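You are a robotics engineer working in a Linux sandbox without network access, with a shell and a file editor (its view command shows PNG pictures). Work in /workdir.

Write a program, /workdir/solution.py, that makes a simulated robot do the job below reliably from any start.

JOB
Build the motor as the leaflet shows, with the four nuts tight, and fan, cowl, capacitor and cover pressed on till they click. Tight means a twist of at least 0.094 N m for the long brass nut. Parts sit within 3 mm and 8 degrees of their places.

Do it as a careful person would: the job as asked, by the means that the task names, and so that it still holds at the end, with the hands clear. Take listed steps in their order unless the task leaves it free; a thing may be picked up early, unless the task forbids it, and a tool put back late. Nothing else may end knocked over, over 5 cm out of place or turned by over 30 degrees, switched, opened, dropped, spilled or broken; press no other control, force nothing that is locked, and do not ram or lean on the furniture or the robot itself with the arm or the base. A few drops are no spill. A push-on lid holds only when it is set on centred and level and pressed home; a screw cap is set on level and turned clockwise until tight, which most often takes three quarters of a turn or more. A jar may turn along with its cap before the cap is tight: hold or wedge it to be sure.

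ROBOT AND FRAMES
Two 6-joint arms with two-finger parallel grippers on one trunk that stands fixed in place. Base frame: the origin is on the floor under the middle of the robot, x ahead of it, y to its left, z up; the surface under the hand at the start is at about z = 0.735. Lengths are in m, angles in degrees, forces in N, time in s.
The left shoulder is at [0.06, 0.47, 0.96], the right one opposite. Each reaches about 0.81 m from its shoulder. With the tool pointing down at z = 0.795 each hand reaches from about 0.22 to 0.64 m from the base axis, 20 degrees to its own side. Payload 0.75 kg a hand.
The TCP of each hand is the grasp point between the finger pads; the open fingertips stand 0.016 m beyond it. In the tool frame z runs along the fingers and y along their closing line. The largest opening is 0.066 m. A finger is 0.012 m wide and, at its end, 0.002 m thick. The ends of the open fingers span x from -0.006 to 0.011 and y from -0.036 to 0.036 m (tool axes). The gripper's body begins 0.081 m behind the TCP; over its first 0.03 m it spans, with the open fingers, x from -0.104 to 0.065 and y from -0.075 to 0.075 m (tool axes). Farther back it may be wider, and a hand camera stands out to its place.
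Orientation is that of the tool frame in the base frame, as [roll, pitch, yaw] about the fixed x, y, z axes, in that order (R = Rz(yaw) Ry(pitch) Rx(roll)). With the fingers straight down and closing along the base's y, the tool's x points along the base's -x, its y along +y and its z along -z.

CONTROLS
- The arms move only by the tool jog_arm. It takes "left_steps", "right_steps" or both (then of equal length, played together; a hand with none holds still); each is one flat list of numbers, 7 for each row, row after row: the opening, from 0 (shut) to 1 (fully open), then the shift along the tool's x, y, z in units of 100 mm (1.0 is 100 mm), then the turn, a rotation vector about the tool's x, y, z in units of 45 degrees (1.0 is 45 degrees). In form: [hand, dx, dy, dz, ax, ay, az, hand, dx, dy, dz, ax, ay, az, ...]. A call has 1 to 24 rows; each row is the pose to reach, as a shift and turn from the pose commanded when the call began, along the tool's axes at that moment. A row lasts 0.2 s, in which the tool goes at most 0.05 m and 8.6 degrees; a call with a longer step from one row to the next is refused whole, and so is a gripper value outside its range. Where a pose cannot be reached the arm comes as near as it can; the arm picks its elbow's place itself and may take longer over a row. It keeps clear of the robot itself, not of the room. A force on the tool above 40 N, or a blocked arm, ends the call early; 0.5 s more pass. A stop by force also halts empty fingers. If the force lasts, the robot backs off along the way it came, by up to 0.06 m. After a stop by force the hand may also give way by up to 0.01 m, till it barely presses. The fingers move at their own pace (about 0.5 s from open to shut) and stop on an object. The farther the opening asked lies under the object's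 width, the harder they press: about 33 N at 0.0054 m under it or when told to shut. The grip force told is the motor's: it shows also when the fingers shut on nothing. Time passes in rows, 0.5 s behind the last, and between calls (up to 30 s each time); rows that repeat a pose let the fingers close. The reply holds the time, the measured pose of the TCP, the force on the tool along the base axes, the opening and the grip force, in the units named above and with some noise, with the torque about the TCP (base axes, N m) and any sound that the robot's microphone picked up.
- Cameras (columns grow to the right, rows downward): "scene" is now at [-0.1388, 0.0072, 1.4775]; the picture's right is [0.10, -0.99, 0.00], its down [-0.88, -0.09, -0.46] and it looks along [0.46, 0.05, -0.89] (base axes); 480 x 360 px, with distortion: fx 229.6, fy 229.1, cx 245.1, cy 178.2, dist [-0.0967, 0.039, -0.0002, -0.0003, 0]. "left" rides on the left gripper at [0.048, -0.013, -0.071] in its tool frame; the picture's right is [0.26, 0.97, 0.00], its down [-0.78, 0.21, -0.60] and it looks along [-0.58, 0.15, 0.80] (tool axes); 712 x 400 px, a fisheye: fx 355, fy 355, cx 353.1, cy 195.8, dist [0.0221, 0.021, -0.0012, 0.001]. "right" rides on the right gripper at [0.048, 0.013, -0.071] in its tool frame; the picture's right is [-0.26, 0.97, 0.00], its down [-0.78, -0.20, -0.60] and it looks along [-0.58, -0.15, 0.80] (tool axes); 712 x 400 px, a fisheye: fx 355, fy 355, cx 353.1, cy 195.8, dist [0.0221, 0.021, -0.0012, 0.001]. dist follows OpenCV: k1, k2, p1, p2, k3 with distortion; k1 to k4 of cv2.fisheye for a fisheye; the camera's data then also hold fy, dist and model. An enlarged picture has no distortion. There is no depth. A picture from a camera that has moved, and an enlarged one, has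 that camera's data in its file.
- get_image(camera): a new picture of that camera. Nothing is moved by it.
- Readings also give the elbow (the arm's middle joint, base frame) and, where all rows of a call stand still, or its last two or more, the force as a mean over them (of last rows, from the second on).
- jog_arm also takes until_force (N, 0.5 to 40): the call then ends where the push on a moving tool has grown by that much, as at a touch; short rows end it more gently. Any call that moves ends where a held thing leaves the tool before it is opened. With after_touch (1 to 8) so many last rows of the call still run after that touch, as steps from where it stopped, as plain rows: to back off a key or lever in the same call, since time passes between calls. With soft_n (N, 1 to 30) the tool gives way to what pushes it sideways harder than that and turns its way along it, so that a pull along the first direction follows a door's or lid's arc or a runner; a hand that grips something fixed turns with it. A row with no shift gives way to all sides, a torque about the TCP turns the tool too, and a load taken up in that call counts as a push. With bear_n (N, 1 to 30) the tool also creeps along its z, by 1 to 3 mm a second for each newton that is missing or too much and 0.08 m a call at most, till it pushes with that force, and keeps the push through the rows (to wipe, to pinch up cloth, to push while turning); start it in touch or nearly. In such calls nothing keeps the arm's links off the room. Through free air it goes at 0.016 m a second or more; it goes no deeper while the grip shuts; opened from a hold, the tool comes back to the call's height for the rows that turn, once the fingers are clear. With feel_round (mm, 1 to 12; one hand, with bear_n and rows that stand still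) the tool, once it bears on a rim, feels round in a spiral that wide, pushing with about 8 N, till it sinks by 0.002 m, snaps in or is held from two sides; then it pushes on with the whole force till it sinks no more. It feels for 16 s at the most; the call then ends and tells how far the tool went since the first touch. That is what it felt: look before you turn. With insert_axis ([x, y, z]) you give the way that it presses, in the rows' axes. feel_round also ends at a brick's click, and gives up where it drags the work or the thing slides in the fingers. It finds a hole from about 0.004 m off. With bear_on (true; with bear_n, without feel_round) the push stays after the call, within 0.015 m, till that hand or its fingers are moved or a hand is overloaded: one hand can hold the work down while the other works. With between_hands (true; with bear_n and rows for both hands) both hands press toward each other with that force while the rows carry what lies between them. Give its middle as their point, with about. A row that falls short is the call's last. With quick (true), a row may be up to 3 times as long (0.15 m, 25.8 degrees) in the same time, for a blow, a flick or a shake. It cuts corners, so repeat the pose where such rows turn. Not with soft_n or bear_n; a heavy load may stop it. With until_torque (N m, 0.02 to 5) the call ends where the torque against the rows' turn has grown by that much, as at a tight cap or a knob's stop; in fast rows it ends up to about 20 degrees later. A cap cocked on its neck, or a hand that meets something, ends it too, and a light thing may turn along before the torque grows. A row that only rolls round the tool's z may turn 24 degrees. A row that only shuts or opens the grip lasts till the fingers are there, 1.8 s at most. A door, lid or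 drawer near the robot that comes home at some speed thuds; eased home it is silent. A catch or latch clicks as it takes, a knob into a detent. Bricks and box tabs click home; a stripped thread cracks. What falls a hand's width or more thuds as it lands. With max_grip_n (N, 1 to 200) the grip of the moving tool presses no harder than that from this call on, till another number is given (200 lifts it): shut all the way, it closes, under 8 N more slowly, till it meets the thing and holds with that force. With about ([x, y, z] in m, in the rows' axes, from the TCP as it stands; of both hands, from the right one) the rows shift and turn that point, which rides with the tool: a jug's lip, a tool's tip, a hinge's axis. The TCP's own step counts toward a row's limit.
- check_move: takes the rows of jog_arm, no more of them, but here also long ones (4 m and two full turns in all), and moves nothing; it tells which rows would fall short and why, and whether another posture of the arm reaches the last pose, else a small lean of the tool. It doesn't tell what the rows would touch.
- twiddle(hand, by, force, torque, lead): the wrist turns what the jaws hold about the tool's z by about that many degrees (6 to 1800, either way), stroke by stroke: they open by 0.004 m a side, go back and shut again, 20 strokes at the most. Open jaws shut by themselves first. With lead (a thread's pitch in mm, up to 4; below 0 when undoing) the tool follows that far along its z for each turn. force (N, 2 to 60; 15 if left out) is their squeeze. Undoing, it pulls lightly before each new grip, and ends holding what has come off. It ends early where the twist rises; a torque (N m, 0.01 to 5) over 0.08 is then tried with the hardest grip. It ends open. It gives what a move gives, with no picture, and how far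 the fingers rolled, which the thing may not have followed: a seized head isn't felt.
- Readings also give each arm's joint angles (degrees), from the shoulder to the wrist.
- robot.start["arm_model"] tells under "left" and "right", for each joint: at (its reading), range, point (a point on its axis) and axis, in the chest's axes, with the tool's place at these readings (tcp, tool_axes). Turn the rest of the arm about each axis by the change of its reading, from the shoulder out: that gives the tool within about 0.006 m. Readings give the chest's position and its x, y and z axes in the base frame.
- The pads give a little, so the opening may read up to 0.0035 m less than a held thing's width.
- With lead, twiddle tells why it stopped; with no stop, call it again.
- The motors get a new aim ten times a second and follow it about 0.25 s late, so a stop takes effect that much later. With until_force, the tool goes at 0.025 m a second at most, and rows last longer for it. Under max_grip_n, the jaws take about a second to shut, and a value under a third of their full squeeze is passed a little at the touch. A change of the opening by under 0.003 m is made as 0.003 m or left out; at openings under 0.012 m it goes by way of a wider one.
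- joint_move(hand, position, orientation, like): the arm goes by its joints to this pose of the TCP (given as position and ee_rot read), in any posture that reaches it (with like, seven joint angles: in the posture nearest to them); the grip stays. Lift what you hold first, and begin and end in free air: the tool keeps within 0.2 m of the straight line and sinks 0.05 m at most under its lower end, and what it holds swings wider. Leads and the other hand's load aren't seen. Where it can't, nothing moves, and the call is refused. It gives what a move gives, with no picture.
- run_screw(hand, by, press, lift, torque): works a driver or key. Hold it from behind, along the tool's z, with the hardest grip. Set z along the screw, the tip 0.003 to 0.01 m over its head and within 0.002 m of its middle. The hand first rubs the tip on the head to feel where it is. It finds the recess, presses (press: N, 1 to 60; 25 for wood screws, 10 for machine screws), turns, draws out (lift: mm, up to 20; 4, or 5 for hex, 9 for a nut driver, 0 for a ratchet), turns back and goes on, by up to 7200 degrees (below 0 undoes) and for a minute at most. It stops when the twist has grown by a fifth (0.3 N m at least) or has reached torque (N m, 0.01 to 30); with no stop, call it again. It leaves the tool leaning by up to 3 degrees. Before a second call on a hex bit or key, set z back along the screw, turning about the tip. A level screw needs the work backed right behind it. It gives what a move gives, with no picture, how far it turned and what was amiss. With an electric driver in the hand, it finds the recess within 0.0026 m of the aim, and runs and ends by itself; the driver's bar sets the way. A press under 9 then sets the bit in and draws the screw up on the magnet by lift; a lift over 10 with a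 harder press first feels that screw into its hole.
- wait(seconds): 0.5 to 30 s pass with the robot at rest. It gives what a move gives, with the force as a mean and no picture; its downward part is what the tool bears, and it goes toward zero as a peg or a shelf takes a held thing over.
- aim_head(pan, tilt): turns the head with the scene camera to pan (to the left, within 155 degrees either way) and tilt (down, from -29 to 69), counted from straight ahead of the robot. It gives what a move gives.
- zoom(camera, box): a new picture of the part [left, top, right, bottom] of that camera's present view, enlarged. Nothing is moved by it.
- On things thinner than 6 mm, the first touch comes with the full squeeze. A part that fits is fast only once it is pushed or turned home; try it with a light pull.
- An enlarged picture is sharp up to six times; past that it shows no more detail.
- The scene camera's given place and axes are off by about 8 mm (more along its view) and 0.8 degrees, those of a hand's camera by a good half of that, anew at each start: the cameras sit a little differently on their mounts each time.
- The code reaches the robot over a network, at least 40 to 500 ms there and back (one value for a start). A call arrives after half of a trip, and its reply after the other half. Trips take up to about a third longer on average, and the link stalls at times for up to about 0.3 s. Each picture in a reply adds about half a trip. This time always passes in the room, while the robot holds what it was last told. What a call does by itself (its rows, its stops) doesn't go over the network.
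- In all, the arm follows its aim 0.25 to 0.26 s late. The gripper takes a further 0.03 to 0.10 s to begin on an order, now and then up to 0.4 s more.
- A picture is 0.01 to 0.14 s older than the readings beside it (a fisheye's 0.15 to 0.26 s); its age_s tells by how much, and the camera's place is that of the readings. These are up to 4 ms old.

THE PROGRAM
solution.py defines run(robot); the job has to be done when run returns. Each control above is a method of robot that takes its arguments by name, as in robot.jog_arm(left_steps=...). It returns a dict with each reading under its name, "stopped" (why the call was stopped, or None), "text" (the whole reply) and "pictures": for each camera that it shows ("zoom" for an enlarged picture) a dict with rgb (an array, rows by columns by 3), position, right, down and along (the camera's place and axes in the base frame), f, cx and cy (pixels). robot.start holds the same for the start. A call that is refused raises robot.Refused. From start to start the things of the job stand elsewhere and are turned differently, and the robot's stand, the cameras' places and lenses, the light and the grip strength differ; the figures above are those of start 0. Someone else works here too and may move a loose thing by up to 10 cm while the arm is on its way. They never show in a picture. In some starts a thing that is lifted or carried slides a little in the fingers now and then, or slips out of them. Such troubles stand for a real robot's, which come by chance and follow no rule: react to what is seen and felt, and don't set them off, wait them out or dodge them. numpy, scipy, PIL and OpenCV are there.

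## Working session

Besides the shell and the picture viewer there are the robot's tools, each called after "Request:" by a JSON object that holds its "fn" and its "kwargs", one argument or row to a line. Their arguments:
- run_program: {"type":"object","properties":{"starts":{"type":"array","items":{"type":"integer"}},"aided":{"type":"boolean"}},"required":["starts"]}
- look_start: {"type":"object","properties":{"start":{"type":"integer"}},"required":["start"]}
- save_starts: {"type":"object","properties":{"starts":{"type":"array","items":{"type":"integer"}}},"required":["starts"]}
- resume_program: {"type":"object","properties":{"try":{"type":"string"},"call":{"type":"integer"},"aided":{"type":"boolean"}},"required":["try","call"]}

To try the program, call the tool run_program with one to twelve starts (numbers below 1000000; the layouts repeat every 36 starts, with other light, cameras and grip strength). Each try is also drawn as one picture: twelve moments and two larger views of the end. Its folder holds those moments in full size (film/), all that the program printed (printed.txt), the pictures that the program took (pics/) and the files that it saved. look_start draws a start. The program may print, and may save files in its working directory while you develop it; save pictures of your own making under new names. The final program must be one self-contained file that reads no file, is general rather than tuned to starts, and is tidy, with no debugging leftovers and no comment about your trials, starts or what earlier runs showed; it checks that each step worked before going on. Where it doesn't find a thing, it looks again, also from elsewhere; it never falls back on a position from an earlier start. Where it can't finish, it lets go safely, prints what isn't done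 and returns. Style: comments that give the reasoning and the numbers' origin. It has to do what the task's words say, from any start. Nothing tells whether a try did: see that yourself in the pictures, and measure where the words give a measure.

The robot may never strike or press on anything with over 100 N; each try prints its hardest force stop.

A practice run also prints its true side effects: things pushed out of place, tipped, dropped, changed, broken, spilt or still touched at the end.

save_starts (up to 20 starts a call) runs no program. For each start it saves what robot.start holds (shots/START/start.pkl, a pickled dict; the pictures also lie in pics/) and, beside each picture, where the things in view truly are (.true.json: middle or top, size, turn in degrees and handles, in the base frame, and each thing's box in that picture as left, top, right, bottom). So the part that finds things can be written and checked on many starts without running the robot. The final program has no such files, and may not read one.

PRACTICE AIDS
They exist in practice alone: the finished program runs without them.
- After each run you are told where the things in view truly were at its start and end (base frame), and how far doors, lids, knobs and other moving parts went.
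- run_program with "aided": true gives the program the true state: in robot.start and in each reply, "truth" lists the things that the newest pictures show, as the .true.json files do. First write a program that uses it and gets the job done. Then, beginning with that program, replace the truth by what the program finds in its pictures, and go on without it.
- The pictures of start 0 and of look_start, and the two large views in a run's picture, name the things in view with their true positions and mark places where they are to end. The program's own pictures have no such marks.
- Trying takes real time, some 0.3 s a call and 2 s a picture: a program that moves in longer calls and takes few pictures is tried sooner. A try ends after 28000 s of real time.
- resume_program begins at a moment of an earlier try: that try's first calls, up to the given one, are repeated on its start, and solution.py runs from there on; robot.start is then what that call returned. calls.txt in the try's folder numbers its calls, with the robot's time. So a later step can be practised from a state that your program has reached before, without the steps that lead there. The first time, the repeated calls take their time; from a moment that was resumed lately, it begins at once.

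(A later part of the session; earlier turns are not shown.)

Request:
{"fn": "run_program", "kwargs": {
  "starts": [73,75,79,44,50,51,52,53,54,55,78,68]
}}

```text
start 73: the program ran to its end; ended at 2954 s after 1595 calls; force stops 0; side effects: none; picture: runs/025_start73/film.png
truly, at the start (base frame, m): wave spring middle [0.367, 0.21, 0.756], turned -90.0 degrees; small ball bearing middle [0.367, 0.27, 0.757], turned -90.0 degrees; small ball bearing middle [0.367, 0.33, 0.757], turned -90.0 degrees; small stator middle [0.356, 0.138, 0.783], turned -14.0 degrees; small rotor middle [0.518, 0.307, 0.81], turned 17.0 degrees; top end shield middle [0.636, 0.225, 0.759], turned 136.0 degrees; tie rod washer middle [0.362, -0.1, 0.756], turned -90.0 degrees; tie rod washer middle [0.362, -0.148, 0.756], turned -90.0 degrees; tie rod washer middle [0.362, -0.196, 0.756], turned -90.0 degrees; tie rod washer middle [0.362, -0.244, 0.756], turned -90.0 degrees; slinger ring middle [0.577, 0.33, 0.755], turned -90.0 degrees; long brass nut middle [0.393, -0.215, 0.756], turned -38.0 degrees; long brass nut middle [0.59, 0.045, 0.756], turned -46.0 degrees; long brass nut middle [0.637, -0.24, 0.756], turned 98.0 degrees; long brass nut middle [0.337, -0.322, 0.756], turned 6.0 degrees; cooling fan middle [0.479, -0.167, 0.754], turned -153.0 degrees
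truly, at the end (base frame, m): wave spring middle [0.494, 0.048, 0.79], turned 28.0 degrees; small ball bearing middle [0.494, 0.048, 0.855], turned -151.0 degrees; small ball bearing middle [0.494, 0.048, 0.794], turned 121.0 degrees; small stator middle [0.494, 0.047, 0.825], turned -8.0 degrees; small rotor middle [0.494, 0.048, 0.828], turned -14.0 degrees; top end shield middle [0.495, 0.047, 0.863], turned 89.0 degrees; tie rod washer middle [0.523, 0.075, 0.868], turned -126.0 degrees; tie rod washer middle [0.466, 0.02, 0.868], turned -24.0 degrees; tie rod washer middle [0.467, 0.076, 0.868], turned -31.0 degrees; tie rod washer middle [0.521, 0.019, 0.868], turned -1.0 degrees; long brass nut middle [0.466, 0.02, 0.877], turned 15.0 degrees; long brass nut middle [0.522, 0.019, 0.877], turned -17.0 degrees; long brass nut middle [0.522, 0.075, 0.877], turned 41.0 degrees; long brass nut middle [0.466, 0.076, 0.877], turned 107.0 degrees; cooling fan middle [0.494, 0.048, 0.888], turned -41.0 degrees; fan cowl middle [0.495, 0.047, 0.884], turned -107.0 degrees
  158 s: wave spring fitted
  232 s: lower bearing fitted
  285 s: stator fitted
  359 s: rotor fitted
  414 s: upper bearing fitted
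  466 s: top end shield fitted
  696 s: washers fitted
 2314 s: nuts fitted
 2368 s: slinger ring fitted
 2493 s: fan fitted
 2584 s: cowl fitted
 2798 s: cover fitted
 2945 s: capacitor fitted

start 75: the program ran to its end; ended at 1156 s after 544 calls; force stops 0; side effects: none; picture: runs/025_start75/film.png
truly, at the start (base frame, m): wave spring middle [0.317, 0.26, 0.756], turned -90.0 degrees; small ball bearing middle [0.317, 0.32, 0.757], turned -90.0 degrees; small ball bearing middle [0.317, 0.38, 0.757], turned -90.0 degrees; small stator middle [0.593, 0.017, 0.783], turned -117.0 degrees; small rotor middle [0.387, 0.474, 0.81], turned -90.0 degrees; top end shield middle [0.576, 0.138, 0.759], turned 92.0 degrees; tie rod washer middle [0.312, -0.05, 0.756], turned -90.0 degrees; tie rod washer middle [0.312, -0.098, 0.756], turned -90.0 degrees; tie rod washer middle [0.312, -0.146, 0.756], turned -90.0 degrees; tie rod washer middle [0.312, -0.194, 0.756], turned -90.0 degrees; slinger ring middle [0.527, 0.38, 0.755], turned -90.0 degrees; long brass nut middle [0.386, -0.018, 0.756], turned -151.0 degrees; long brass nut middle [0.52, -0.017, 0.756], turned -61.0 degrees; long brass nut middle [0.259, -0.16, 0.744], turned 103.0 degrees; long brass nut middle [0.328, -0.015, 0.756], turned -105.0 degrees; cooling fan middle [0.296, -0.278, 0.754], turned -138.0 degrees
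truly, at the end (base frame, m): wave spring middle [0.443, 0.101, 0.79], turned -59.0 degrees; small ball bearing middle [0.443, 0.1, 0.794], turned -150.0 degrees; small ball bearing middle [0.44, 0.142, 0.768], turned -58.0 degrees; small stator middle [0.442, 0.101, 0.825], turned -57.0 degrees; small rotor middle [0.443, 0.1, 0.828], turned -135.0 degrees; top end shield middle [0.576, 0.138, 0.759], turned 92.0 degrees; tie rod washer middle [0.312, -0.05, 0.756], turned -90.0 degrees; tie rod washer middle [0.312, -0.098, 0.756], turned -90.0 degrees; tie rod washer middle [0.312, -0.146, 0.756], turned -90.0 degrees; tie rod washer middle [0.312, -0.194, 0.756], turned -90.0 degrees; slinger ring middle [0.527, 0.38, 0.755], turned -90.0 degrees; long brass nut middle [0.386, -0.018, 0.756], turned -151.0 degrees; long brass nut middle [0.52, -0.017, 0.756], turned -61.0 degrees; long brass nut middle [0.259, -0.16, 0.744], turned 103.0 degrees; long brass nut middle [0.328, -0.015, 0.756], turned -105.0 degrees; cooling fan middle [0.296, -0.278, 0.754], turned -138.0 degrees
  166 s: wave spring fitted
  239 s: lower bearing fitted
  325 s: stator fitted
  384 s: rotor fitted
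  414 s: the bearing has slipped out of the fingers
  505 s: no bearing is to be seen
  607 s: no bearing is to be seen
  717 s: no bearing is to be seen
  820 s: no bearing is to be seen
  934 s: no bearing is to be seen
 1038 s: no bearing is to be seen
 1151 s: no bearing is to be seen
Not done: upper bearing, top end shield, washers, nuts, slinger ring, fan, cowl, cover, capacitor (no bearing is to be seen).

start 79: the program ran to its end; ended at 3125 s after 1693 calls; force stops 0; side effects: none; picture: runs/025_start79/film.png
truly, at the start (base frame, m): wave spring middle [0.417, 0.11, 0.756], turned -90.0 degrees; small ball bearing middle [0.417, 0.17, 0.757], turned -90.0 degrees; small ball bearing middle [0.417, 0.23, 0.757], turned -90.0 degrees; small stator middle [0.408, 0.025, 0.783], turned -6.0 degrees; small rotor middle [0.53, 0.26, 0.81], turned -84.0 degrees; top end shield middle [0.691, 0.302, 0.759], turned -122.0 degrees; tie rod washer middle [0.412, -0.2, 0.756], turned -90.0 degrees; tie rod washer middle [0.412, -0.248, 0.756], turned -90.0 degrees; tie rod washer middle [0.412, -0.296, 0.756], turned -90.0 degrees; tie rod washer middle [0.412, -0.344, 0.756], turned -90.0 degrees; slinger ring middle [0.627, 0.23, 0.755], turned -90.0 degrees; long brass nut middle [0.491, 0.108, 0.756], turned -147.0 degrees; long brass nut middle [0.408, -0.043, 0.756], turned -44.0 degrees; long brass nut middle [0.37, -0.105, 0.756], turned -180.0 degrees; cooling fan middle [0.67, -0.181, 0.754], turned -117.0 degrees; fan cowl middle [0.62, -0.308, 0.763], turned 143.0 degrees
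truly, at the end (base frame, m): wave spring middle [0.552, -0.049, 0.79], turned -116.0 degrees; small ball bearing middle [0.551, -0.048, 0.855], turned 156.0 degrees; small ball bearing middle [0.551, -0.048, 0.794], turned 163.0 degrees; small stator middle [0.552, -0.048, 0.825], turned -85.0 degrees; small rotor middle [0.552, -0.048, 0.828], turned -28.0 degrees; top end shield middle [0.552, -0.048, 0.863], turned -177.0 degrees; tie rod washer middle [0.577, -0.019, 0.868], turned -20.0 degrees; tie rod washer middle [0.525, -0.078, 0.868], turned -37.0 degrees; tie rod washer middle [0.522, -0.022, 0.868], turned 129.0 degrees; tie rod washer middle [0.581, -0.074, 0.868], turned 145.0 degrees; slinger ring middle [0.552, -0.048, 0.877], turned -57.0 degrees; long brass nut middle [0.521, -0.022, 0.877], turned -112.0 degrees; long brass nut middle [0.581, -0.074, 0.877], turned -135.0 degrees; long brass nut middle [0.525, -0.078, 0.877], turned -126.0 degrees; long brass nut middle [0.577, -0.018, 0.877], turned 78.0 degrees; cooling fan middle [0.552, -0.048, 0.888], turned -89.0 degrees
  174 s: wave spring fitted
  238 s: lower bearing fitted
  319 s: stator fitted
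  388 s: rotor fitted
  468 s: upper bearing fitted
  606 s: top end shield fitted
  875 s: washers fitted
 2034 s: the nut has shifted in the fingers
 2076 s: the nut has shifted in the fingers
 2539 s: nuts fitted
 2592 s: slinger ring fitted
 2690 s: fan fitted
 2778 s: cowl fitted
 2945 s: cover fitted
 3115 s: capacitor fitted

start 44: the program ran to its end; ended at 1098 s after 640 calls; force stops 0; side effects: none; picture: runs/025_start44/film.png
truly, at the start (base frame, m): wave spring middle [0.317, 0.16, 0.756], turned -90.0 degrees; small ball bearing middle [0.317, 0.22, 0.757], turned -90.0 degrees; small ball bearing middle [0.317, 0.28, 0.757], turned -90.0 degrees; small stator middle [0.474, 0.2, 0.783], turned 100.0 degrees; small rotor middle [0.457, 0.305, 0.81], turned -155.0 degrees; top end shield middle [0.609, 0.213, 0.755], turned 168.0 degrees; tie rod washer middle [0.312, -0.15, 0.756], turned -90.0 degrees; tie rod washer middle [0.312, -0.198, 0.756], turned -90.0 degrees; tie rod washer middle [0.312, -0.246, 0.756], turned -90.0 degrees; tie rod washer middle [0.312, -0.294, 0.756], turned -90.0 degrees; slinger ring middle [0.527, 0.28, 0.755], turned -90.0 degrees; long brass nut middle [0.259, -0.336, 0.744], turned -105.0 degrees; long brass nut middle [0.437, -0.121, 0.756], turned 120.0 degrees; long brass nut middle [0.279, 0.003, 0.756], turned -96.0 degrees; long brass nut middle [0.45, -0.238, 0.756], turned -164.0 degrees; cooling fan middle [0.582, 0.028, 0.754], turned 43.0 degrees
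truly, at the end (base frame, m): wave spring middle [0.442, 0.0, 0.79], turned 33.0 degrees; small ball bearing middle [0.443, 0.0, 0.794], turned 150.0 degrees; small ball bearing middle [0.443, 0.0, 0.855], turned -180.0 degrees; small stator middle [0.442, 0.0, 0.825], turned 17.0 degrees; small rotor middle [0.443, 0.0, 0.828], turned 161.0 degrees; top end shield middle [0.443, 0.0, 0.863], turned -180.0 degrees; tie rod washer middle [0.47, 0.028, 0.868], turned 142.0 degrees; tie rod washer middle [0.414, -0.028, 0.868], turned -39.0 degrees; slinger ring middle [0.527, 0.28, 0.755], turned -90.0 degrees; long brass nut middle [0.259, -0.336, 0.744], turned -105.0 degrees; long brass nut middle [0.437, -0.121, 0.756], turned 120.0 degrees; long brass nut middle [0.279, 0.003, 0.756], turned -96.0 degrees; long brass nut middle [0.45, -0.238, 0.756], turned -164.0 degrees; cooling fan middle [0.582, 0.028, 0.754], turned 43.0 degrees; fan cowl middle [0.561, -0.153, 0.763], turned -143.0 degrees; white capacitor middle [0.304, -0.076, 0.773], turned -122.0 degrees
  163 s: wave spring fitted
  235 s: lower bearing fitted
  295 s: stator fitted
  363 s: rotor fitted
  419 s: upper bearing fitted
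  483 s: top end shield fitted
  656 s: the washer has shifted in the fingers
  759 s: the washer has shifted in the fingers
  759 s: there is no place to set the washer down
  759 s: there is no place to set the washer down
  772 s: the washer has shifted in the fingers
  826 s: the washer has not stayed in its place
  923 s: no washer is to be seen
 1008 s: no washer is to be seen
 1089 s: no washer is to be seen
Not done: washers, nuts, slinger ring, fan, cowl, cover, capacitor (no washer is to be seen).

start 50: the program ran to its end; ended at 2948 s after 1718 calls; force stops 0; side effects: none; picture: runs/025_start50/film.png
truly, at the start (base frame, m): wave spring middle [0.317, 0.16, 0.756], turned -90.0 degrees; small ball bearing middle [0.317, 0.22, 0.757], turned -90.0 degrees; small ball bearing middle [0.317, 0.28, 0.757], turned -90.0 degrees; small stator middle [0.391, 0.189, 0.783], turned 54.0 degrees; small rotor middle [0.462, 0.261, 0.81], turned 178.0 degrees; top end shield middle [0.59, 0.225, 0.759], turned 176.0 degrees; tie rod washer middle [0.312, -0.15, 0.756], turned -90.0 degrees; tie rod washer middle [0.312, -0.198, 0.756], turned -90.0 degrees; tie rod washer middle [0.312, -0.246, 0.756], turned -90.0 degrees; tie rod washer middle [0.312, -0.294, 0.756], turned -90.0 degrees; slinger ring middle [0.527, 0.28, 0.755], turned -90.0 degrees; long brass nut middle [0.284, -0.059, 0.756], turned 144.0 degrees; long brass nut middle [0.483, -0.252, 0.756], turned -161.0 degrees; long brass nut middle [0.452, -0.117, 0.756], turned -133.0 degrees; long brass nut middle [0.469, -0.205, 0.756], turned -131.0 degrees; cooling fan middle [0.591, 0.078, 0.754], turned 107.0 degrees
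truly, at the end (base frame, m): wave spring middle [0.443, -0.003, 0.79], turned -84.0 degrees; small ball bearing middle [0.443, -0.003, 0.855], turned -31.0 degrees; small ball bearing middle [0.443, -0.002, 0.794], turned 2.0 degrees; small stator middle [0.443, -0.003, 0.825], turned 39.0 degrees; small rotor middle [0.443, -0.002, 0.828], turned 169.0 degrees; top end shield middle [0.443, -0.003, 0.863], turned 179.0 degrees; tie rod washer middle [0.471, 0.025, 0.868], turned 131.0 degrees; tie rod washer middle [0.415, -0.031, 0.868], turned -41.0 degrees; tie rod washer middle [0.47, -0.031, 0.868], turned 19.0 degrees; tie rod washer middle [0.416, 0.025, 0.868], turned 117.0 degrees; slinger ring middle [0.442, -0.002, 0.877], turned -98.0 degrees; long brass nut middle [0.415, 0.026, 0.877], turned 58.0 degrees; long brass nut middle [0.415, -0.03, 0.877], turned 132.0 degrees; long brass nut middle [0.471, 0.025, 0.877], turned 165.0 degrees; long brass nut middle [0.471, -0.031, 0.877], turned -131.0 degrees; cooling fan middle [0.443, -0.002, 0.888], turned 92.0 degrees
  198 s: wave spring fitted
  253 s: lower bearing fitted
  311 s: stator fitted
  331 s: the rotor has slipped out of the fingers
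  394 s: rotor fitted
  452 s: upper bearing fitted
  510 s: top end shield fitted
  686 s: the washer has slipped out of the fingers
  836 s: washers fitted
 2194 s: something is in the left hand's way
 2282 s: nuts fitted
 2365 s: slinger ring fitted
 2541 s: fan fitted
 2616 s: cowl fitted
 2748 s: cover fitted
 2938 s: capacitor fitted

start 51: the program ran to its end; ended at 619 s after 333 calls; force stops 0; side effects: none; picture: runs/025_start51/film.png
truly, at the start (base frame, m): wave spring middle [0.317, 0.06, 0.756], turned -90.0 degrees; small ball bearing middle [0.317, 0.12, 0.757], turned -90.0 degrees; small ball bearing middle [0.317, 0.18, 0.757], turned -90.0 degrees; small stator middle [0.393, 0.053, 0.783], turned -161.0 degrees; small rotor middle [0.329, 0.233, 0.81], turned -4.0 degrees; top end shield middle [0.572, 0.073, 0.759], turned -154.0 degrees; tie rod washer middle [0.312, -0.25, 0.756], turned -90.0 degrees; tie rod washer middle [0.312, -0.298, 0.756], turned -90.0 degrees; tie rod washer middle [0.312, -0.346, 0.756], turned -90.0 degrees; tie rod washer middle [0.312, -0.394, 0.756], turned -90.0 degrees; slinger ring middle [0.527, 0.18, 0.755], turned -90.0 degrees; long brass nut middle [0.275, -0.48, 0.756], turned 94.0 degrees; long brass nut middle [0.407, -0.277, 0.756], turned -52.0 degrees; long brass nut middle [0.606, -0.226, 0.744], turned -59.0 degrees; long brass nut middle [0.367, -0.478, 0.756], turned 147.0 degrees; cooling fan middle [0.319, -0.111, 0.754], turned -97.0 degrees
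truly, at the end (base frame, m): wave spring middle [0.442, -0.101, 0.79], turned -153.0 degrees; small ball bearing middle [0.317, 0.12, 0.757], turned -90.0 degrees; small ball bearing middle [0.442, -0.1, 0.795], turned 164.0 degrees; small stator middle [0.442, -0.1, 0.825], turned -131.0 degrees; small rotor middle [0.377, 0.172, 0.762], turned 38.0 degrees; top end shield middle [0.572, 0.073, 0.759], turned -154.0 degrees; tie rod washer middle [0.312, -0.25, 0.756], turned -90.0 degrees; tie rod washer middle [0.312, -0.298, 0.756], turned -90.0 degrees; tie rod washer middle [0.312, -0.346, 0.756], turned -90.0 degrees; tie rod washer middle [0.312, -0.394, 0.756], turned -90.0 degrees; slinger ring middle [0.527, 0.18, 0.755], turned -90.0 degrees; long brass nut middle [0.275, -0.48, 0.756], turned 94.0 degrees; long brass nut middle [0.407, -0.277, 0.756], turned -52.0 degrees; long brass nut middle [0.367, -0.478, 0.756], turned 147.0 degrees; cooling fan middle [0.319, -0.111, 0.754], turned -97.0 degrees; fan cowl middle [0.482, -0.348, 0.763], turned 51.0 degrees
  149 s: wave spring fitted
  223 s: lower bearing fitted
  296 s: stator fitted
  316 s: the rotor has slipped out of the fingers
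  375 s: the rotor is not where it was
  400 s: the rotor is not where it was
  448 s: the rotor is not where it was
  504 s: the rotor is not where it was
  534 s: the rotor is not where it was
  563 s: the rotor is not where it was
  611 s: the rotor is not where it was
Not done: rotor, upper bearing, top end shield, washers, nuts, slinger ring, fan, cowl, cover, capacitor (the rotor is not where it was).

start 52: the program ran to its end; ended at 2905 s after 1524 calls; force stops 0; side effects: none; picture: runs/025_start52/film.png
truly, at the start (base frame, m): wave spring middle [0.367, 0.11, 0.756], turned -90.0 degrees; small ball bearing middle [0.367, 0.17, 0.757], turned -90.0 degrees; small ball bearing middle [0.367, 0.23, 0.757], turned -90.0 degrees; small stator middle [0.326, 0.035, 0.783], turned -135.0 degrees; small rotor middle [0.489, 0.32, 0.81], turned -165.0 degrees; top end shield middle [0.465, 0.144, 0.759], turned -161.0 degrees; tie rod washer middle [0.362, -0.2, 0.756], turned -90.0 degrees; tie rod washer middle [0.362, -0.248, 0.756], turned -90.0 degrees; tie rod washer middle [0.362, -0.296, 0.756], turned -90.0 degrees; tie rod washer middle [0.362, -0.344, 0.756], turned -90.0 degrees; slinger ring middle [0.577, 0.23, 0.755], turned -90.0 degrees; long brass nut middle [0.641, -0.299, 0.756], turned 129.0 degrees; long brass nut middle [0.588, -0.19, 0.756], turned -42.0 degrees; long brass nut middle [0.606, -0.412, 0.756], turned -129.0 degrees; long brass nut middle [0.439, -0.24, 0.756], turned 118.0 degrees; cooling fan middle [0.346, -0.079, 0.754], turned 105.0 degrees
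truly, at the end (base frame, m): wave spring middle [0.496, -0.049, 0.79], turned 39.0 degrees; small ball bearing middle [0.497, -0.05, 0.855], turned 151.0 degrees; small ball bearing middle [0.497, -0.05, 0.794], turned 151.0 degrees; small stator middle [0.497, -0.049, 0.825], turned -89.0 degrees; top end shield middle [0.496, -0.05, 0.863], turned 91.0 degrees; tie rod washer middle [0.523, -0.021, 0.868], turned 143.0 degrees; tie rod washer middle [0.469, -0.079, 0.868], turned -44.0 degrees; tie rod washer middle [0.468, -0.022, 0.868], turned 114.0 degrees; tie rod washer middle [0.525, -0.077, 0.868], turned 168.0 degrees; slinger ring middle [0.497, -0.049, 0.877], turned -38.0 degrees; long brass nut middle [0.467, -0.022, 0.877], turned -138.0 degrees; long brass nut middle [0.469, -0.078, 0.877], turned 58.0 degrees; cooling fan middle [0.497, -0.05, 0.888], turned 64.0 degrees; fan cowl middle [0.496, -0.05, 0.884], turned -139.0 degrees; white capacitor middle [0.64, -0.164, 0.773], turned -16.0 degrees; terminal cover middle [0.631, -0.064, 0.755], turned 32.0 degrees
  140 s: wave spring fitted
  202 s: lower bearing fitted
  262 s: stator fitted
  326 s: rotor fitted
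  394 s: upper bearing fitted
  462 s: top end shield fitted
  719 s: washers fitted
 2181 s: nuts fitted
 2230 s: slinger ring fitted
 2316 s: fan fitted
 2399 s: cowl fitted
 2446 s: something is in the right hand's way
 2511 s: something is in the right hand's way
 2578 s: something is in the right hand's way
 2640 s: something is in the right hand's way
 2706 s: something is in the right hand's way
 2767 s: something is in the right hand's way
 2834 s: something is in the right hand's way
 2896 s: something is in the right hand's way
Not done: cover, capacitor (something is in the right hand's way).

start 53: the program ran to its end; ended at 2711 s after 1616 calls; force stops 0; side effects: none; picture: runs/025_start53/film.png
truly, at the start (base frame, m): wave spring middle [0.317, 0.21, 0.756], turned -90.0 degrees; small ball bearing middle [0.317, 0.27, 0.757], turned -90.0 degrees; small ball bearing middle [0.317, 0.33, 0.757], turned -90.0 degrees; small stator middle [0.594, 0.352, 0.783], turned -148.0 degrees; small rotor middle [0.473, 0.319, 0.81], turned -11.0 degrees; top end shield middle [0.616, 0.058, 0.752], turned 6.0 degrees; tie rod washer middle [0.312, -0.1, 0.756], turned -90.0 degrees; tie rod washer middle [0.312, -0.148, 0.756], turned -90.0 degrees; tie rod washer middle [0.312, -0.196, 0.756], turned -90.0 degrees; tie rod washer middle [0.312, -0.244, 0.756], turned -90.0 degrees; slinger ring middle [0.527, 0.33, 0.755], turned -90.0 degrees; long brass nut middle [0.301, 0.065, 0.756], turned 148.0 degrees; long brass nut middle [0.501, -0.15, 0.756], turned -28.0 degrees; long brass nut middle [0.552, -0.278, 0.756], turned -26.0 degrees; long brass nut middle [0.394, -0.212, 0.756], turned -101.0 degrees; cooling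 fan middle [0.399, 0.228, 0.754], turned 22.0 degrees
truly, at the end (base frame, m): wave spring middle [0.444, 0.048, 0.79], turned -54.0 degrees; small ball bearing middle [0.445, 0.049, 0.855], turned -31.0 degrees; small ball bearing middle [0.445, 0.049, 0.794], turned 41.0 degrees; small stator middle [0.444, 0.048, 0.825], turned 143.0 degrees; small rotor middle [0.445, 0.049, 0.828], turned -41.0 degrees; top end shield middle [0.445, 0.048, 0.863], turned -91.0 degrees; tie rod washer middle [0.473, 0.075, 0.868], turned -139.0 degrees; tie rod washer middle [0.416, 0.02, 0.868], turned -39.0 degrees; tie rod washer middle [0.417, 0.077, 0.868], turned -173.0 degrees; tie rod washer middle [0.472, 0.02, 0.868], turned 162.0 degrees; slinger ring middle [0.445, 0.049, 0.877], turned -124.0 degrees; long brass nut middle [0.473, 0.076, 0.877], turned 136.0 degrees; long brass nut middle [0.416, 0.021, 0.877], turned -110.0 degrees; long brass nut middle [0.417, 0.077, 0.877], turned -69.0 degrees; long brass nut middle [0.472, 0.02, 0.877], turned -8.0 degrees; cooling fan middle [0.445, 0.049, 0.888], turned 37.0 degrees
  132 s: wave spring fitted
  217 s: lower bearing fitted
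  278 s: stator fitted
  335 s: rotor fitted
  387 s: upper bearing fitted
  505 s: top end shield fitted
  743 s: washers fitted
 1472 s: the nut has shifted in the fingers
 2200 s: nuts fitted
 2254 s: slinger ring fitted
 2367 s: fan fitted
 2466 s: cowl fitted
 2541 s: cover fitted
 2700 s: capacitor fitted

start 54: the program ran to its end; ended at 1498 s after 534 calls; force stops 0; side effects: none; picture: runs/025_start54/film.png
truly, at the start (base frame, m): wave spring middle [0.317, 0.16, 0.756], turned -90.0 degrees; small ball bearing middle [0.317, 0.22, 0.757], turned -90.0 degrees; small ball bearing middle [0.317, 0.28, 0.757], turned -90.0 degrees; small stator middle [0.615, -0.085, 0.779], turned -96.0 degrees; small rotor middle [0.58, 0.291, 0.81], turned 180.0 degrees; top end shield middle [0.293, 0.09, 0.759], turned -99.0 degrees; tie rod washer middle [0.312, -0.15, 0.756], turned -90.0 degrees; tie rod washer middle [0.312, -0.198, 0.756], turned -90.0 degrees; tie rod washer middle [0.312, -0.246, 0.756], turned -90.0 degrees; tie rod washer middle [0.312, -0.294, 0.756], turned -90.0 degrees; slinger ring middle [0.527, 0.28, 0.755], turned -90.0 degrees; long brass nut middle [0.532, -0.116, 0.756], turned -115.0 degrees; long brass nut middle [0.536, -0.17, 0.756], turned -31.0 degrees; long brass nut middle [0.358, -0.326, 0.756], turned -105.0 degrees; cooling fan middle [0.445, -0.224, 0.754], turned -138.0 degrees; fan cowl middle [0.294, -0.077, 0.763], turned -83.0 degrees
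truly, at the end (base frame, m): wave spring middle [0.442, 0.001, 0.79], turned 30.0 degrees; small ball bearing middle [0.442, 0.0, 0.794], turned 150.0 degrees; small ball bearing middle [0.441, 0.0, 0.855], turned 176.0 degrees; small stator middle [0.442, 0.0, 0.825], turned -126.0 degrees; small rotor middle [0.441, 0.0, 0.828], turned 143.0 degrees; top end shield middle [0.449, -0.008, 0.885], turned -132.0 degrees; tie rod washer middle [0.312, -0.15, 0.756], turned -90.0 degrees; tie rod washer middle [0.312, -0.198, 0.756], turned -90.0 degrees; tie rod washer middle [0.312, -0.246, 0.756], turned -90.0 degrees; tie rod washer middle [0.312, -0.294, 0.756], turned -90.0 degrees; slinger ring middle [0.527, 0.28, 0.755], turned -90.0 degrees; long brass nut middle [0.532, -0.116, 0.756], turned -115.0 degrees; long brass nut middle [0.529, 0.021, 0.756], turned 13.0 degrees; long brass nut middle [0.358, -0.326, 0.756], turned -105.0 degrees; cooling fan middle [0.445, -0.224, 0.754], turned -138.0 degrees; fan cowl middle [0.294, -0.077, 0.763], turned -83.0 degrees
  156 s: wave spring fitted
  256 s: lower bearing fitted
  338 s: stator fitted
  408 s: rotor fitted
  485 s: upper bearing fitted
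  524 s: the top end shield has slipped out of the fingers
  606 s: the top end shield is not where it was
  740 s: no top end shield is to be seen
  893 s: no top end shield is to be seen
 1042 s: no top end shield is to be seen
 1196 s: no top end shield is to be seen
 1338 s: no top end shield is to be seen
 1486 s: no top end shield is to be seen
Not done: top end shield, washers, nuts, slinger ring, fan, cowl, cover, capacitor (no top end shield is to be seen).

start 55: the program ran to its end; ended at 2609 s after 1556 calls; force stops 0; side effects: none; picture: runs/025_start55/film.png
truly, at the start (base frame, m): wave spring middle [0.317, 0.06, 0.756], turned -90.0 degrees; small ball bearing middle [0.317, 0.12, 0.757], turned -90.0 degrees; small ball bearing middle [0.317, 0.18, 0.757], turned -90.0 degrees; small stator middle [0.315, -0.081, 0.783], turned -118.0 degrees; small rotor middle [0.33, 0.226, 0.81], turned 64.0 degrees; top end shield middle [0.445, 0.065, 0.759], turned -76.0 degrees; tie rod washer middle [0.312, -0.25, 0.756], turned -90.0 degrees; tie rod washer middle [0.312, -0.298, 0.756], turned -90.0 degrees; tie rod washer middle [0.312, -0.346, 0.756], turned -90.0 degrees; tie rod washer middle [0.312, -0.394, 0.756], turned -90.0 degrees; slinger ring middle [0.527, 0.18, 0.755], turned -90.0 degrees; long brass nut middle [0.518, -0.068, 0.756], turned -112.0 degrees; long brass nut middle [0.36, 0.024, 0.756], turned 45.0 degrees; long brass nut middle [0.385, -0.268, 0.756], turned -73.0 degrees; long brass nut middle [0.361, -0.369, 0.756], turned 83.0 degrees; cooling fan middle [0.568, -0.438, 0.754], turned 80.0 degrees
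truly, at the end (base frame, m): wave spring middle [0.439, -0.101, 0.79], turned 27.0 degrees; small ball bearing middle [0.44, -0.101, 0.855], turned -120.0 degrees; small ball bearing middle [0.44, -0.101, 0.794], turned 150.0 degrees; small stator middle [0.44, -0.101, 0.825], turned -163.0 degrees; small rotor middle [0.44, -0.101, 0.828], turned -34.0 degrees; top end shield middle [0.44, -0.101, 0.863], turned -90.0 degrees; tie rod washer middle [0.468, -0.073, 0.868], turned -41.0 degrees; tie rod washer middle [0.412, -0.129, 0.868], turned -53.0 degrees; tie rod washer middle [0.411, -0.073, 0.868], turned -47.0 degrees; tie rod washer middle [0.467, -0.129, 0.868], turned -49.0 degrees; slinger ring middle [0.44, -0.101, 0.877], turned -177.0 degrees; long brass nut middle [0.468, -0.129, 0.877], turned -122.0 degrees; long brass nut middle [0.468, -0.073, 0.877], turned -11.0 degrees; long brass nut middle [0.412, -0.073, 0.877], turned -81.0 degrees; long brass nut middle [0.412, -0.129, 0.877], turned 69.0 degrees; cooling fan middle [0.44, -0.101, 0.888], turned 114.0 degrees
  151 s: wave spring fitted
  212 s: lower bearing fitted
  268 s: stator fitted
  346 s: rotor fitted
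  407 s: upper bearing fitted
  465 s: top end shield fitted
  710 s: washers fitted
 2096 s: nuts fitted
 2159 s: slinger ring fitted
 2196 s: the fan has shifted in the fingers
 2254 s: fan fitted
 2348 s: cowl fitted
 2426 s: cover fitted
 2598 s: capacitor fitted

start 78: the program ran to its end; ended at 3324 s after 1626 calls; force stops 0; side effects: none; picture: runs/025_start78/film.png
truly, at the start (base frame, m): wave spring middle [0.367, 0.16, 0.756], turned -90.0 degrees; small ball bearing middle [0.367, 0.22, 0.757], turned -90.0 degrees; small ball bearing middle [0.367, 0.28, 0.757], turned -90.0 degrees; small stator middle [0.665, 0.012, 0.779], turned 87.0 degrees; small rotor middle [0.63, 0.361, 0.81], turned -176.0 degrees; top end shield middle [0.632, 0.18, 0.759], turned -56.0 degrees; tie rod washer middle [0.362, -0.15, 0.756], turned -90.0 degrees; tie rod washer middle [0.362, -0.198, 0.756], turned -90.0 degrees; tie rod washer middle [0.362, -0.246, 0.756], turned -90.0 degrees; tie rod washer middle [0.362, -0.294, 0.756], turned -90.0 degrees; slinger ring middle [0.577, 0.28, 0.755], turned -90.0 degrees; long brass nut middle [0.335, -0.026, 0.756], turned 38.0 degrees; long brass nut middle [0.294, -0.064, 0.741], turned 132.0 degrees; long brass nut middle [0.636, -0.219, 0.756], turned 172.0 degrees; cooling fan middle [0.531, -0.262, 0.754], turned -110.0 degrees; fan cowl middle [0.427, -0.362, 0.763], turned -68.0 degrees
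truly, at the end (base frame, m): wave spring middle [0.496, -0.002, 0.79], turned 22.0 degrees; small ball bearing middle [0.496, -0.002, 0.855], turned -7.0 degrees; small ball bearing middle [0.496, -0.002, 0.794], turned -92.0 degrees; small stator middle [0.496, -0.002, 0.825], turned -14.0 degrees; small rotor middle [0.496, -0.002, 0.828], turned 160.0 degrees; top end shield middle [0.496, -0.002, 0.863], turned -92.0 degrees; tie rod washer middle [0.467, -0.03, 0.868], turned -47.0 degrees; tie rod washer middle [0.469, 0.026, 0.868], turned 163.0 degrees; tie rod washer middle [0.525, 0.025, 0.868], turned 165.0 degrees; tie rod washer middle [0.523, -0.031, 0.868], turned 163.0 degrees; slinger ring middle [0.496, -0.002, 0.877], turned -91.0 degrees; long brass nut middle [0.524, 0.025, 0.877], turned 82.0 degrees; long brass nut middle [0.468, 0.027, 0.877], turned 31.0 degrees; long brass nut middle [0.467, -0.029, 0.877], turned 131.0 degrees; cooling fan middle [0.496, -0.002, 0.888], turned -130.0 degrees; fan cowl middle [0.496, -0.002, 0.884], turned -137.0 degrees
  171 s: wave spring fitted
  247 s: the bearing has shifted in the fingers
  276 s: something is in the left hand's way
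  329 s: the fingers missed the bearing
  431 s: lower bearing fitted
  620 s: stator fitted
  699 s: rotor fitted
  767 s: upper bearing fitted
  832 s: top end shield fitted
 1107 s: washers fitted
 2694 s: nuts fitted
 2751 s: slinger ring fitted
 2841 s: the fan has shifted in the fingers
 2893 s: fan fitted
 2995 s: cowl fitted
 3103 s: cover fitted
 3313 s: capacitor fitted

start 68: the program ran to its end; ended at 2813 s after 1528 calls; force stops 0; side effects: none; picture: runs/025_start68/film.png
truly, at the start (base frame, m): wave spring middle [0.317, 0.11, 0.756], turned -90.0 degrees; small ball bearing middle [0.317, 0.17, 0.757], turned -90.0 degrees; small ball bearing middle [0.317, 0.23, 0.757], turned -90.0 degrees; small stator middle [0.416, 0.173, 0.783], turned -111.0 degrees; small rotor middle [0.485, 0.219, 0.81], turned -98.0 degrees; top end shield middle [0.546, 0.099, 0.759], turned -95.0 degrees; tie rod washer middle [0.312, -0.2, 0.756], turned -90.0 degrees; tie rod washer middle [0.312, -0.248, 0.756], turned -90.0 degrees; tie rod washer middle [0.312, -0.296, 0.756], turned -90.0 degrees; tie rod washer middle [0.312, -0.344, 0.756], turned -90.0 degrees; slinger ring middle [0.527, 0.23, 0.755], turned -90.0 degrees; long brass nut middle [0.313, 0.073, 0.756], turned -72.0 degrees; long brass nut middle [0.354, 0.069, 0.756], turned -155.0 degrees; long brass nut middle [0.591, -0.083, 0.756], turned 107.0 degrees; long brass nut middle [0.509, -0.276, 0.756], turned -179.0 degrees; cooling fan middle [0.291, -0.135, 0.754], turned -16.0 degrees
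truly, at the end (base frame, m): wave spring middle [0.44, -0.051, 0.79], turned 180.0 degrees; small ball bearing middle [0.44, -0.051, 0.794], turned 150.0 degrees; small ball bearing middle [0.44, -0.051, 0.855], turned 148.0 degrees; small stator middle [0.44, -0.051, 0.825], turned 100.0 degrees; small rotor middle [0.44, -0.051, 0.828], turned -151.0 degrees; top end shield middle [0.44, -0.051, 0.863], turned -90.0 degrees; tie rod washer middle [0.469, -0.024, 0.868], turned -34.0 degrees; tie rod washer middle [0.412, -0.023, 0.868], turned -62.0 degrees; tie rod washer middle [0.412, -0.08, 0.868], turned 143.0 degrees; tie rod washer middle [0.469, -0.079, 0.868], turned 157.0 degrees; long brass nut middle [0.469, -0.023, 0.877], turned -119.0 degrees; long brass nut middle [0.413, -0.023, 0.877], turned 172.0 degrees; long brass nut middle [0.413, -0.079, 0.877], turned 128.0 degrees; cooling fan middle [0.44, -0.051, 0.888], turned 69.0 degrees; fan cowl middle [0.44, -0.051, 0.884], turned -124.0 degrees; white capacitor middle [0.441, 0.021, 0.781], turned -163.0 degrees
  208 s: wave spring fitted
  273 s: lower bearing fitted
  348 s: stator fitted
  411 s: rotor fitted
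  486 s: upper bearing fitted
  541 s: top end shield fitted
  783 s: washers fitted
 2218 s: nuts fitted
 2273 s: slinger ring fitted
 2283 s: the fan is not where it was
 2415 s: fan fitted
 2432 s: something is in the right hand's way
 2533 s: cowl fitted
 2644 s: cover fitted
 2803 s: capacitor fitted
```

```bash
cd /workdir; ls; ls tries 2>/dev/null | tail -15; wc -l src/*.py solution.py
```

```text
an1.py
an10.py
an11.py
an2.py
an3.py
an4.py
an5.py
an6.py
an7.py
an8.py
an9.py
ba0.py
ba1.py
base1.py
boxfit.py
brief.sh
build.py
ci.py
dev.py
devlog.py
ed.py
ef.py
exp1.py
exp10.py
exp11.py
exp12.py
exp13.py
exp2.py
exp3.py
exp4.py
exp5.py
exp6.py
exp7.py
exp8.py
exp9.py
fing.py
jl.py
kerr.py
kfit.py
kfit2.py
kin.py
lib0.py
mock.py
mont.py
parts1.py
pics
plant.py
plant2.py
plant3.py
pr.sh
prof.py
replay.py
runs
sagfit.py
same.py
setup0.py
shots
showv.py
solution.py
src
src_v1
src_v10
src_v11
src_v2
src_v3
src_v4
src_v5
src_v6
src_v7
src_v8
src_v9
st2.py
start0
stiff.py
surv.py
tidy.py
tmp
tr.py
trk.py
wrapl.py
wstat.py
   137 src/m1_geom.py
   295 src/m2_vision.py
   218 src/m3_shapes.py
   325 src/m4_arm.py
   657 src/m5_plan.py
   244 src/m6_find.py
    95 src/m7_setup.py
   263 src/m8_look.py
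   416 src/m9_a_fit.py
   167 src/m9_b_job.py
  2808 solution.py
  5625 total
```

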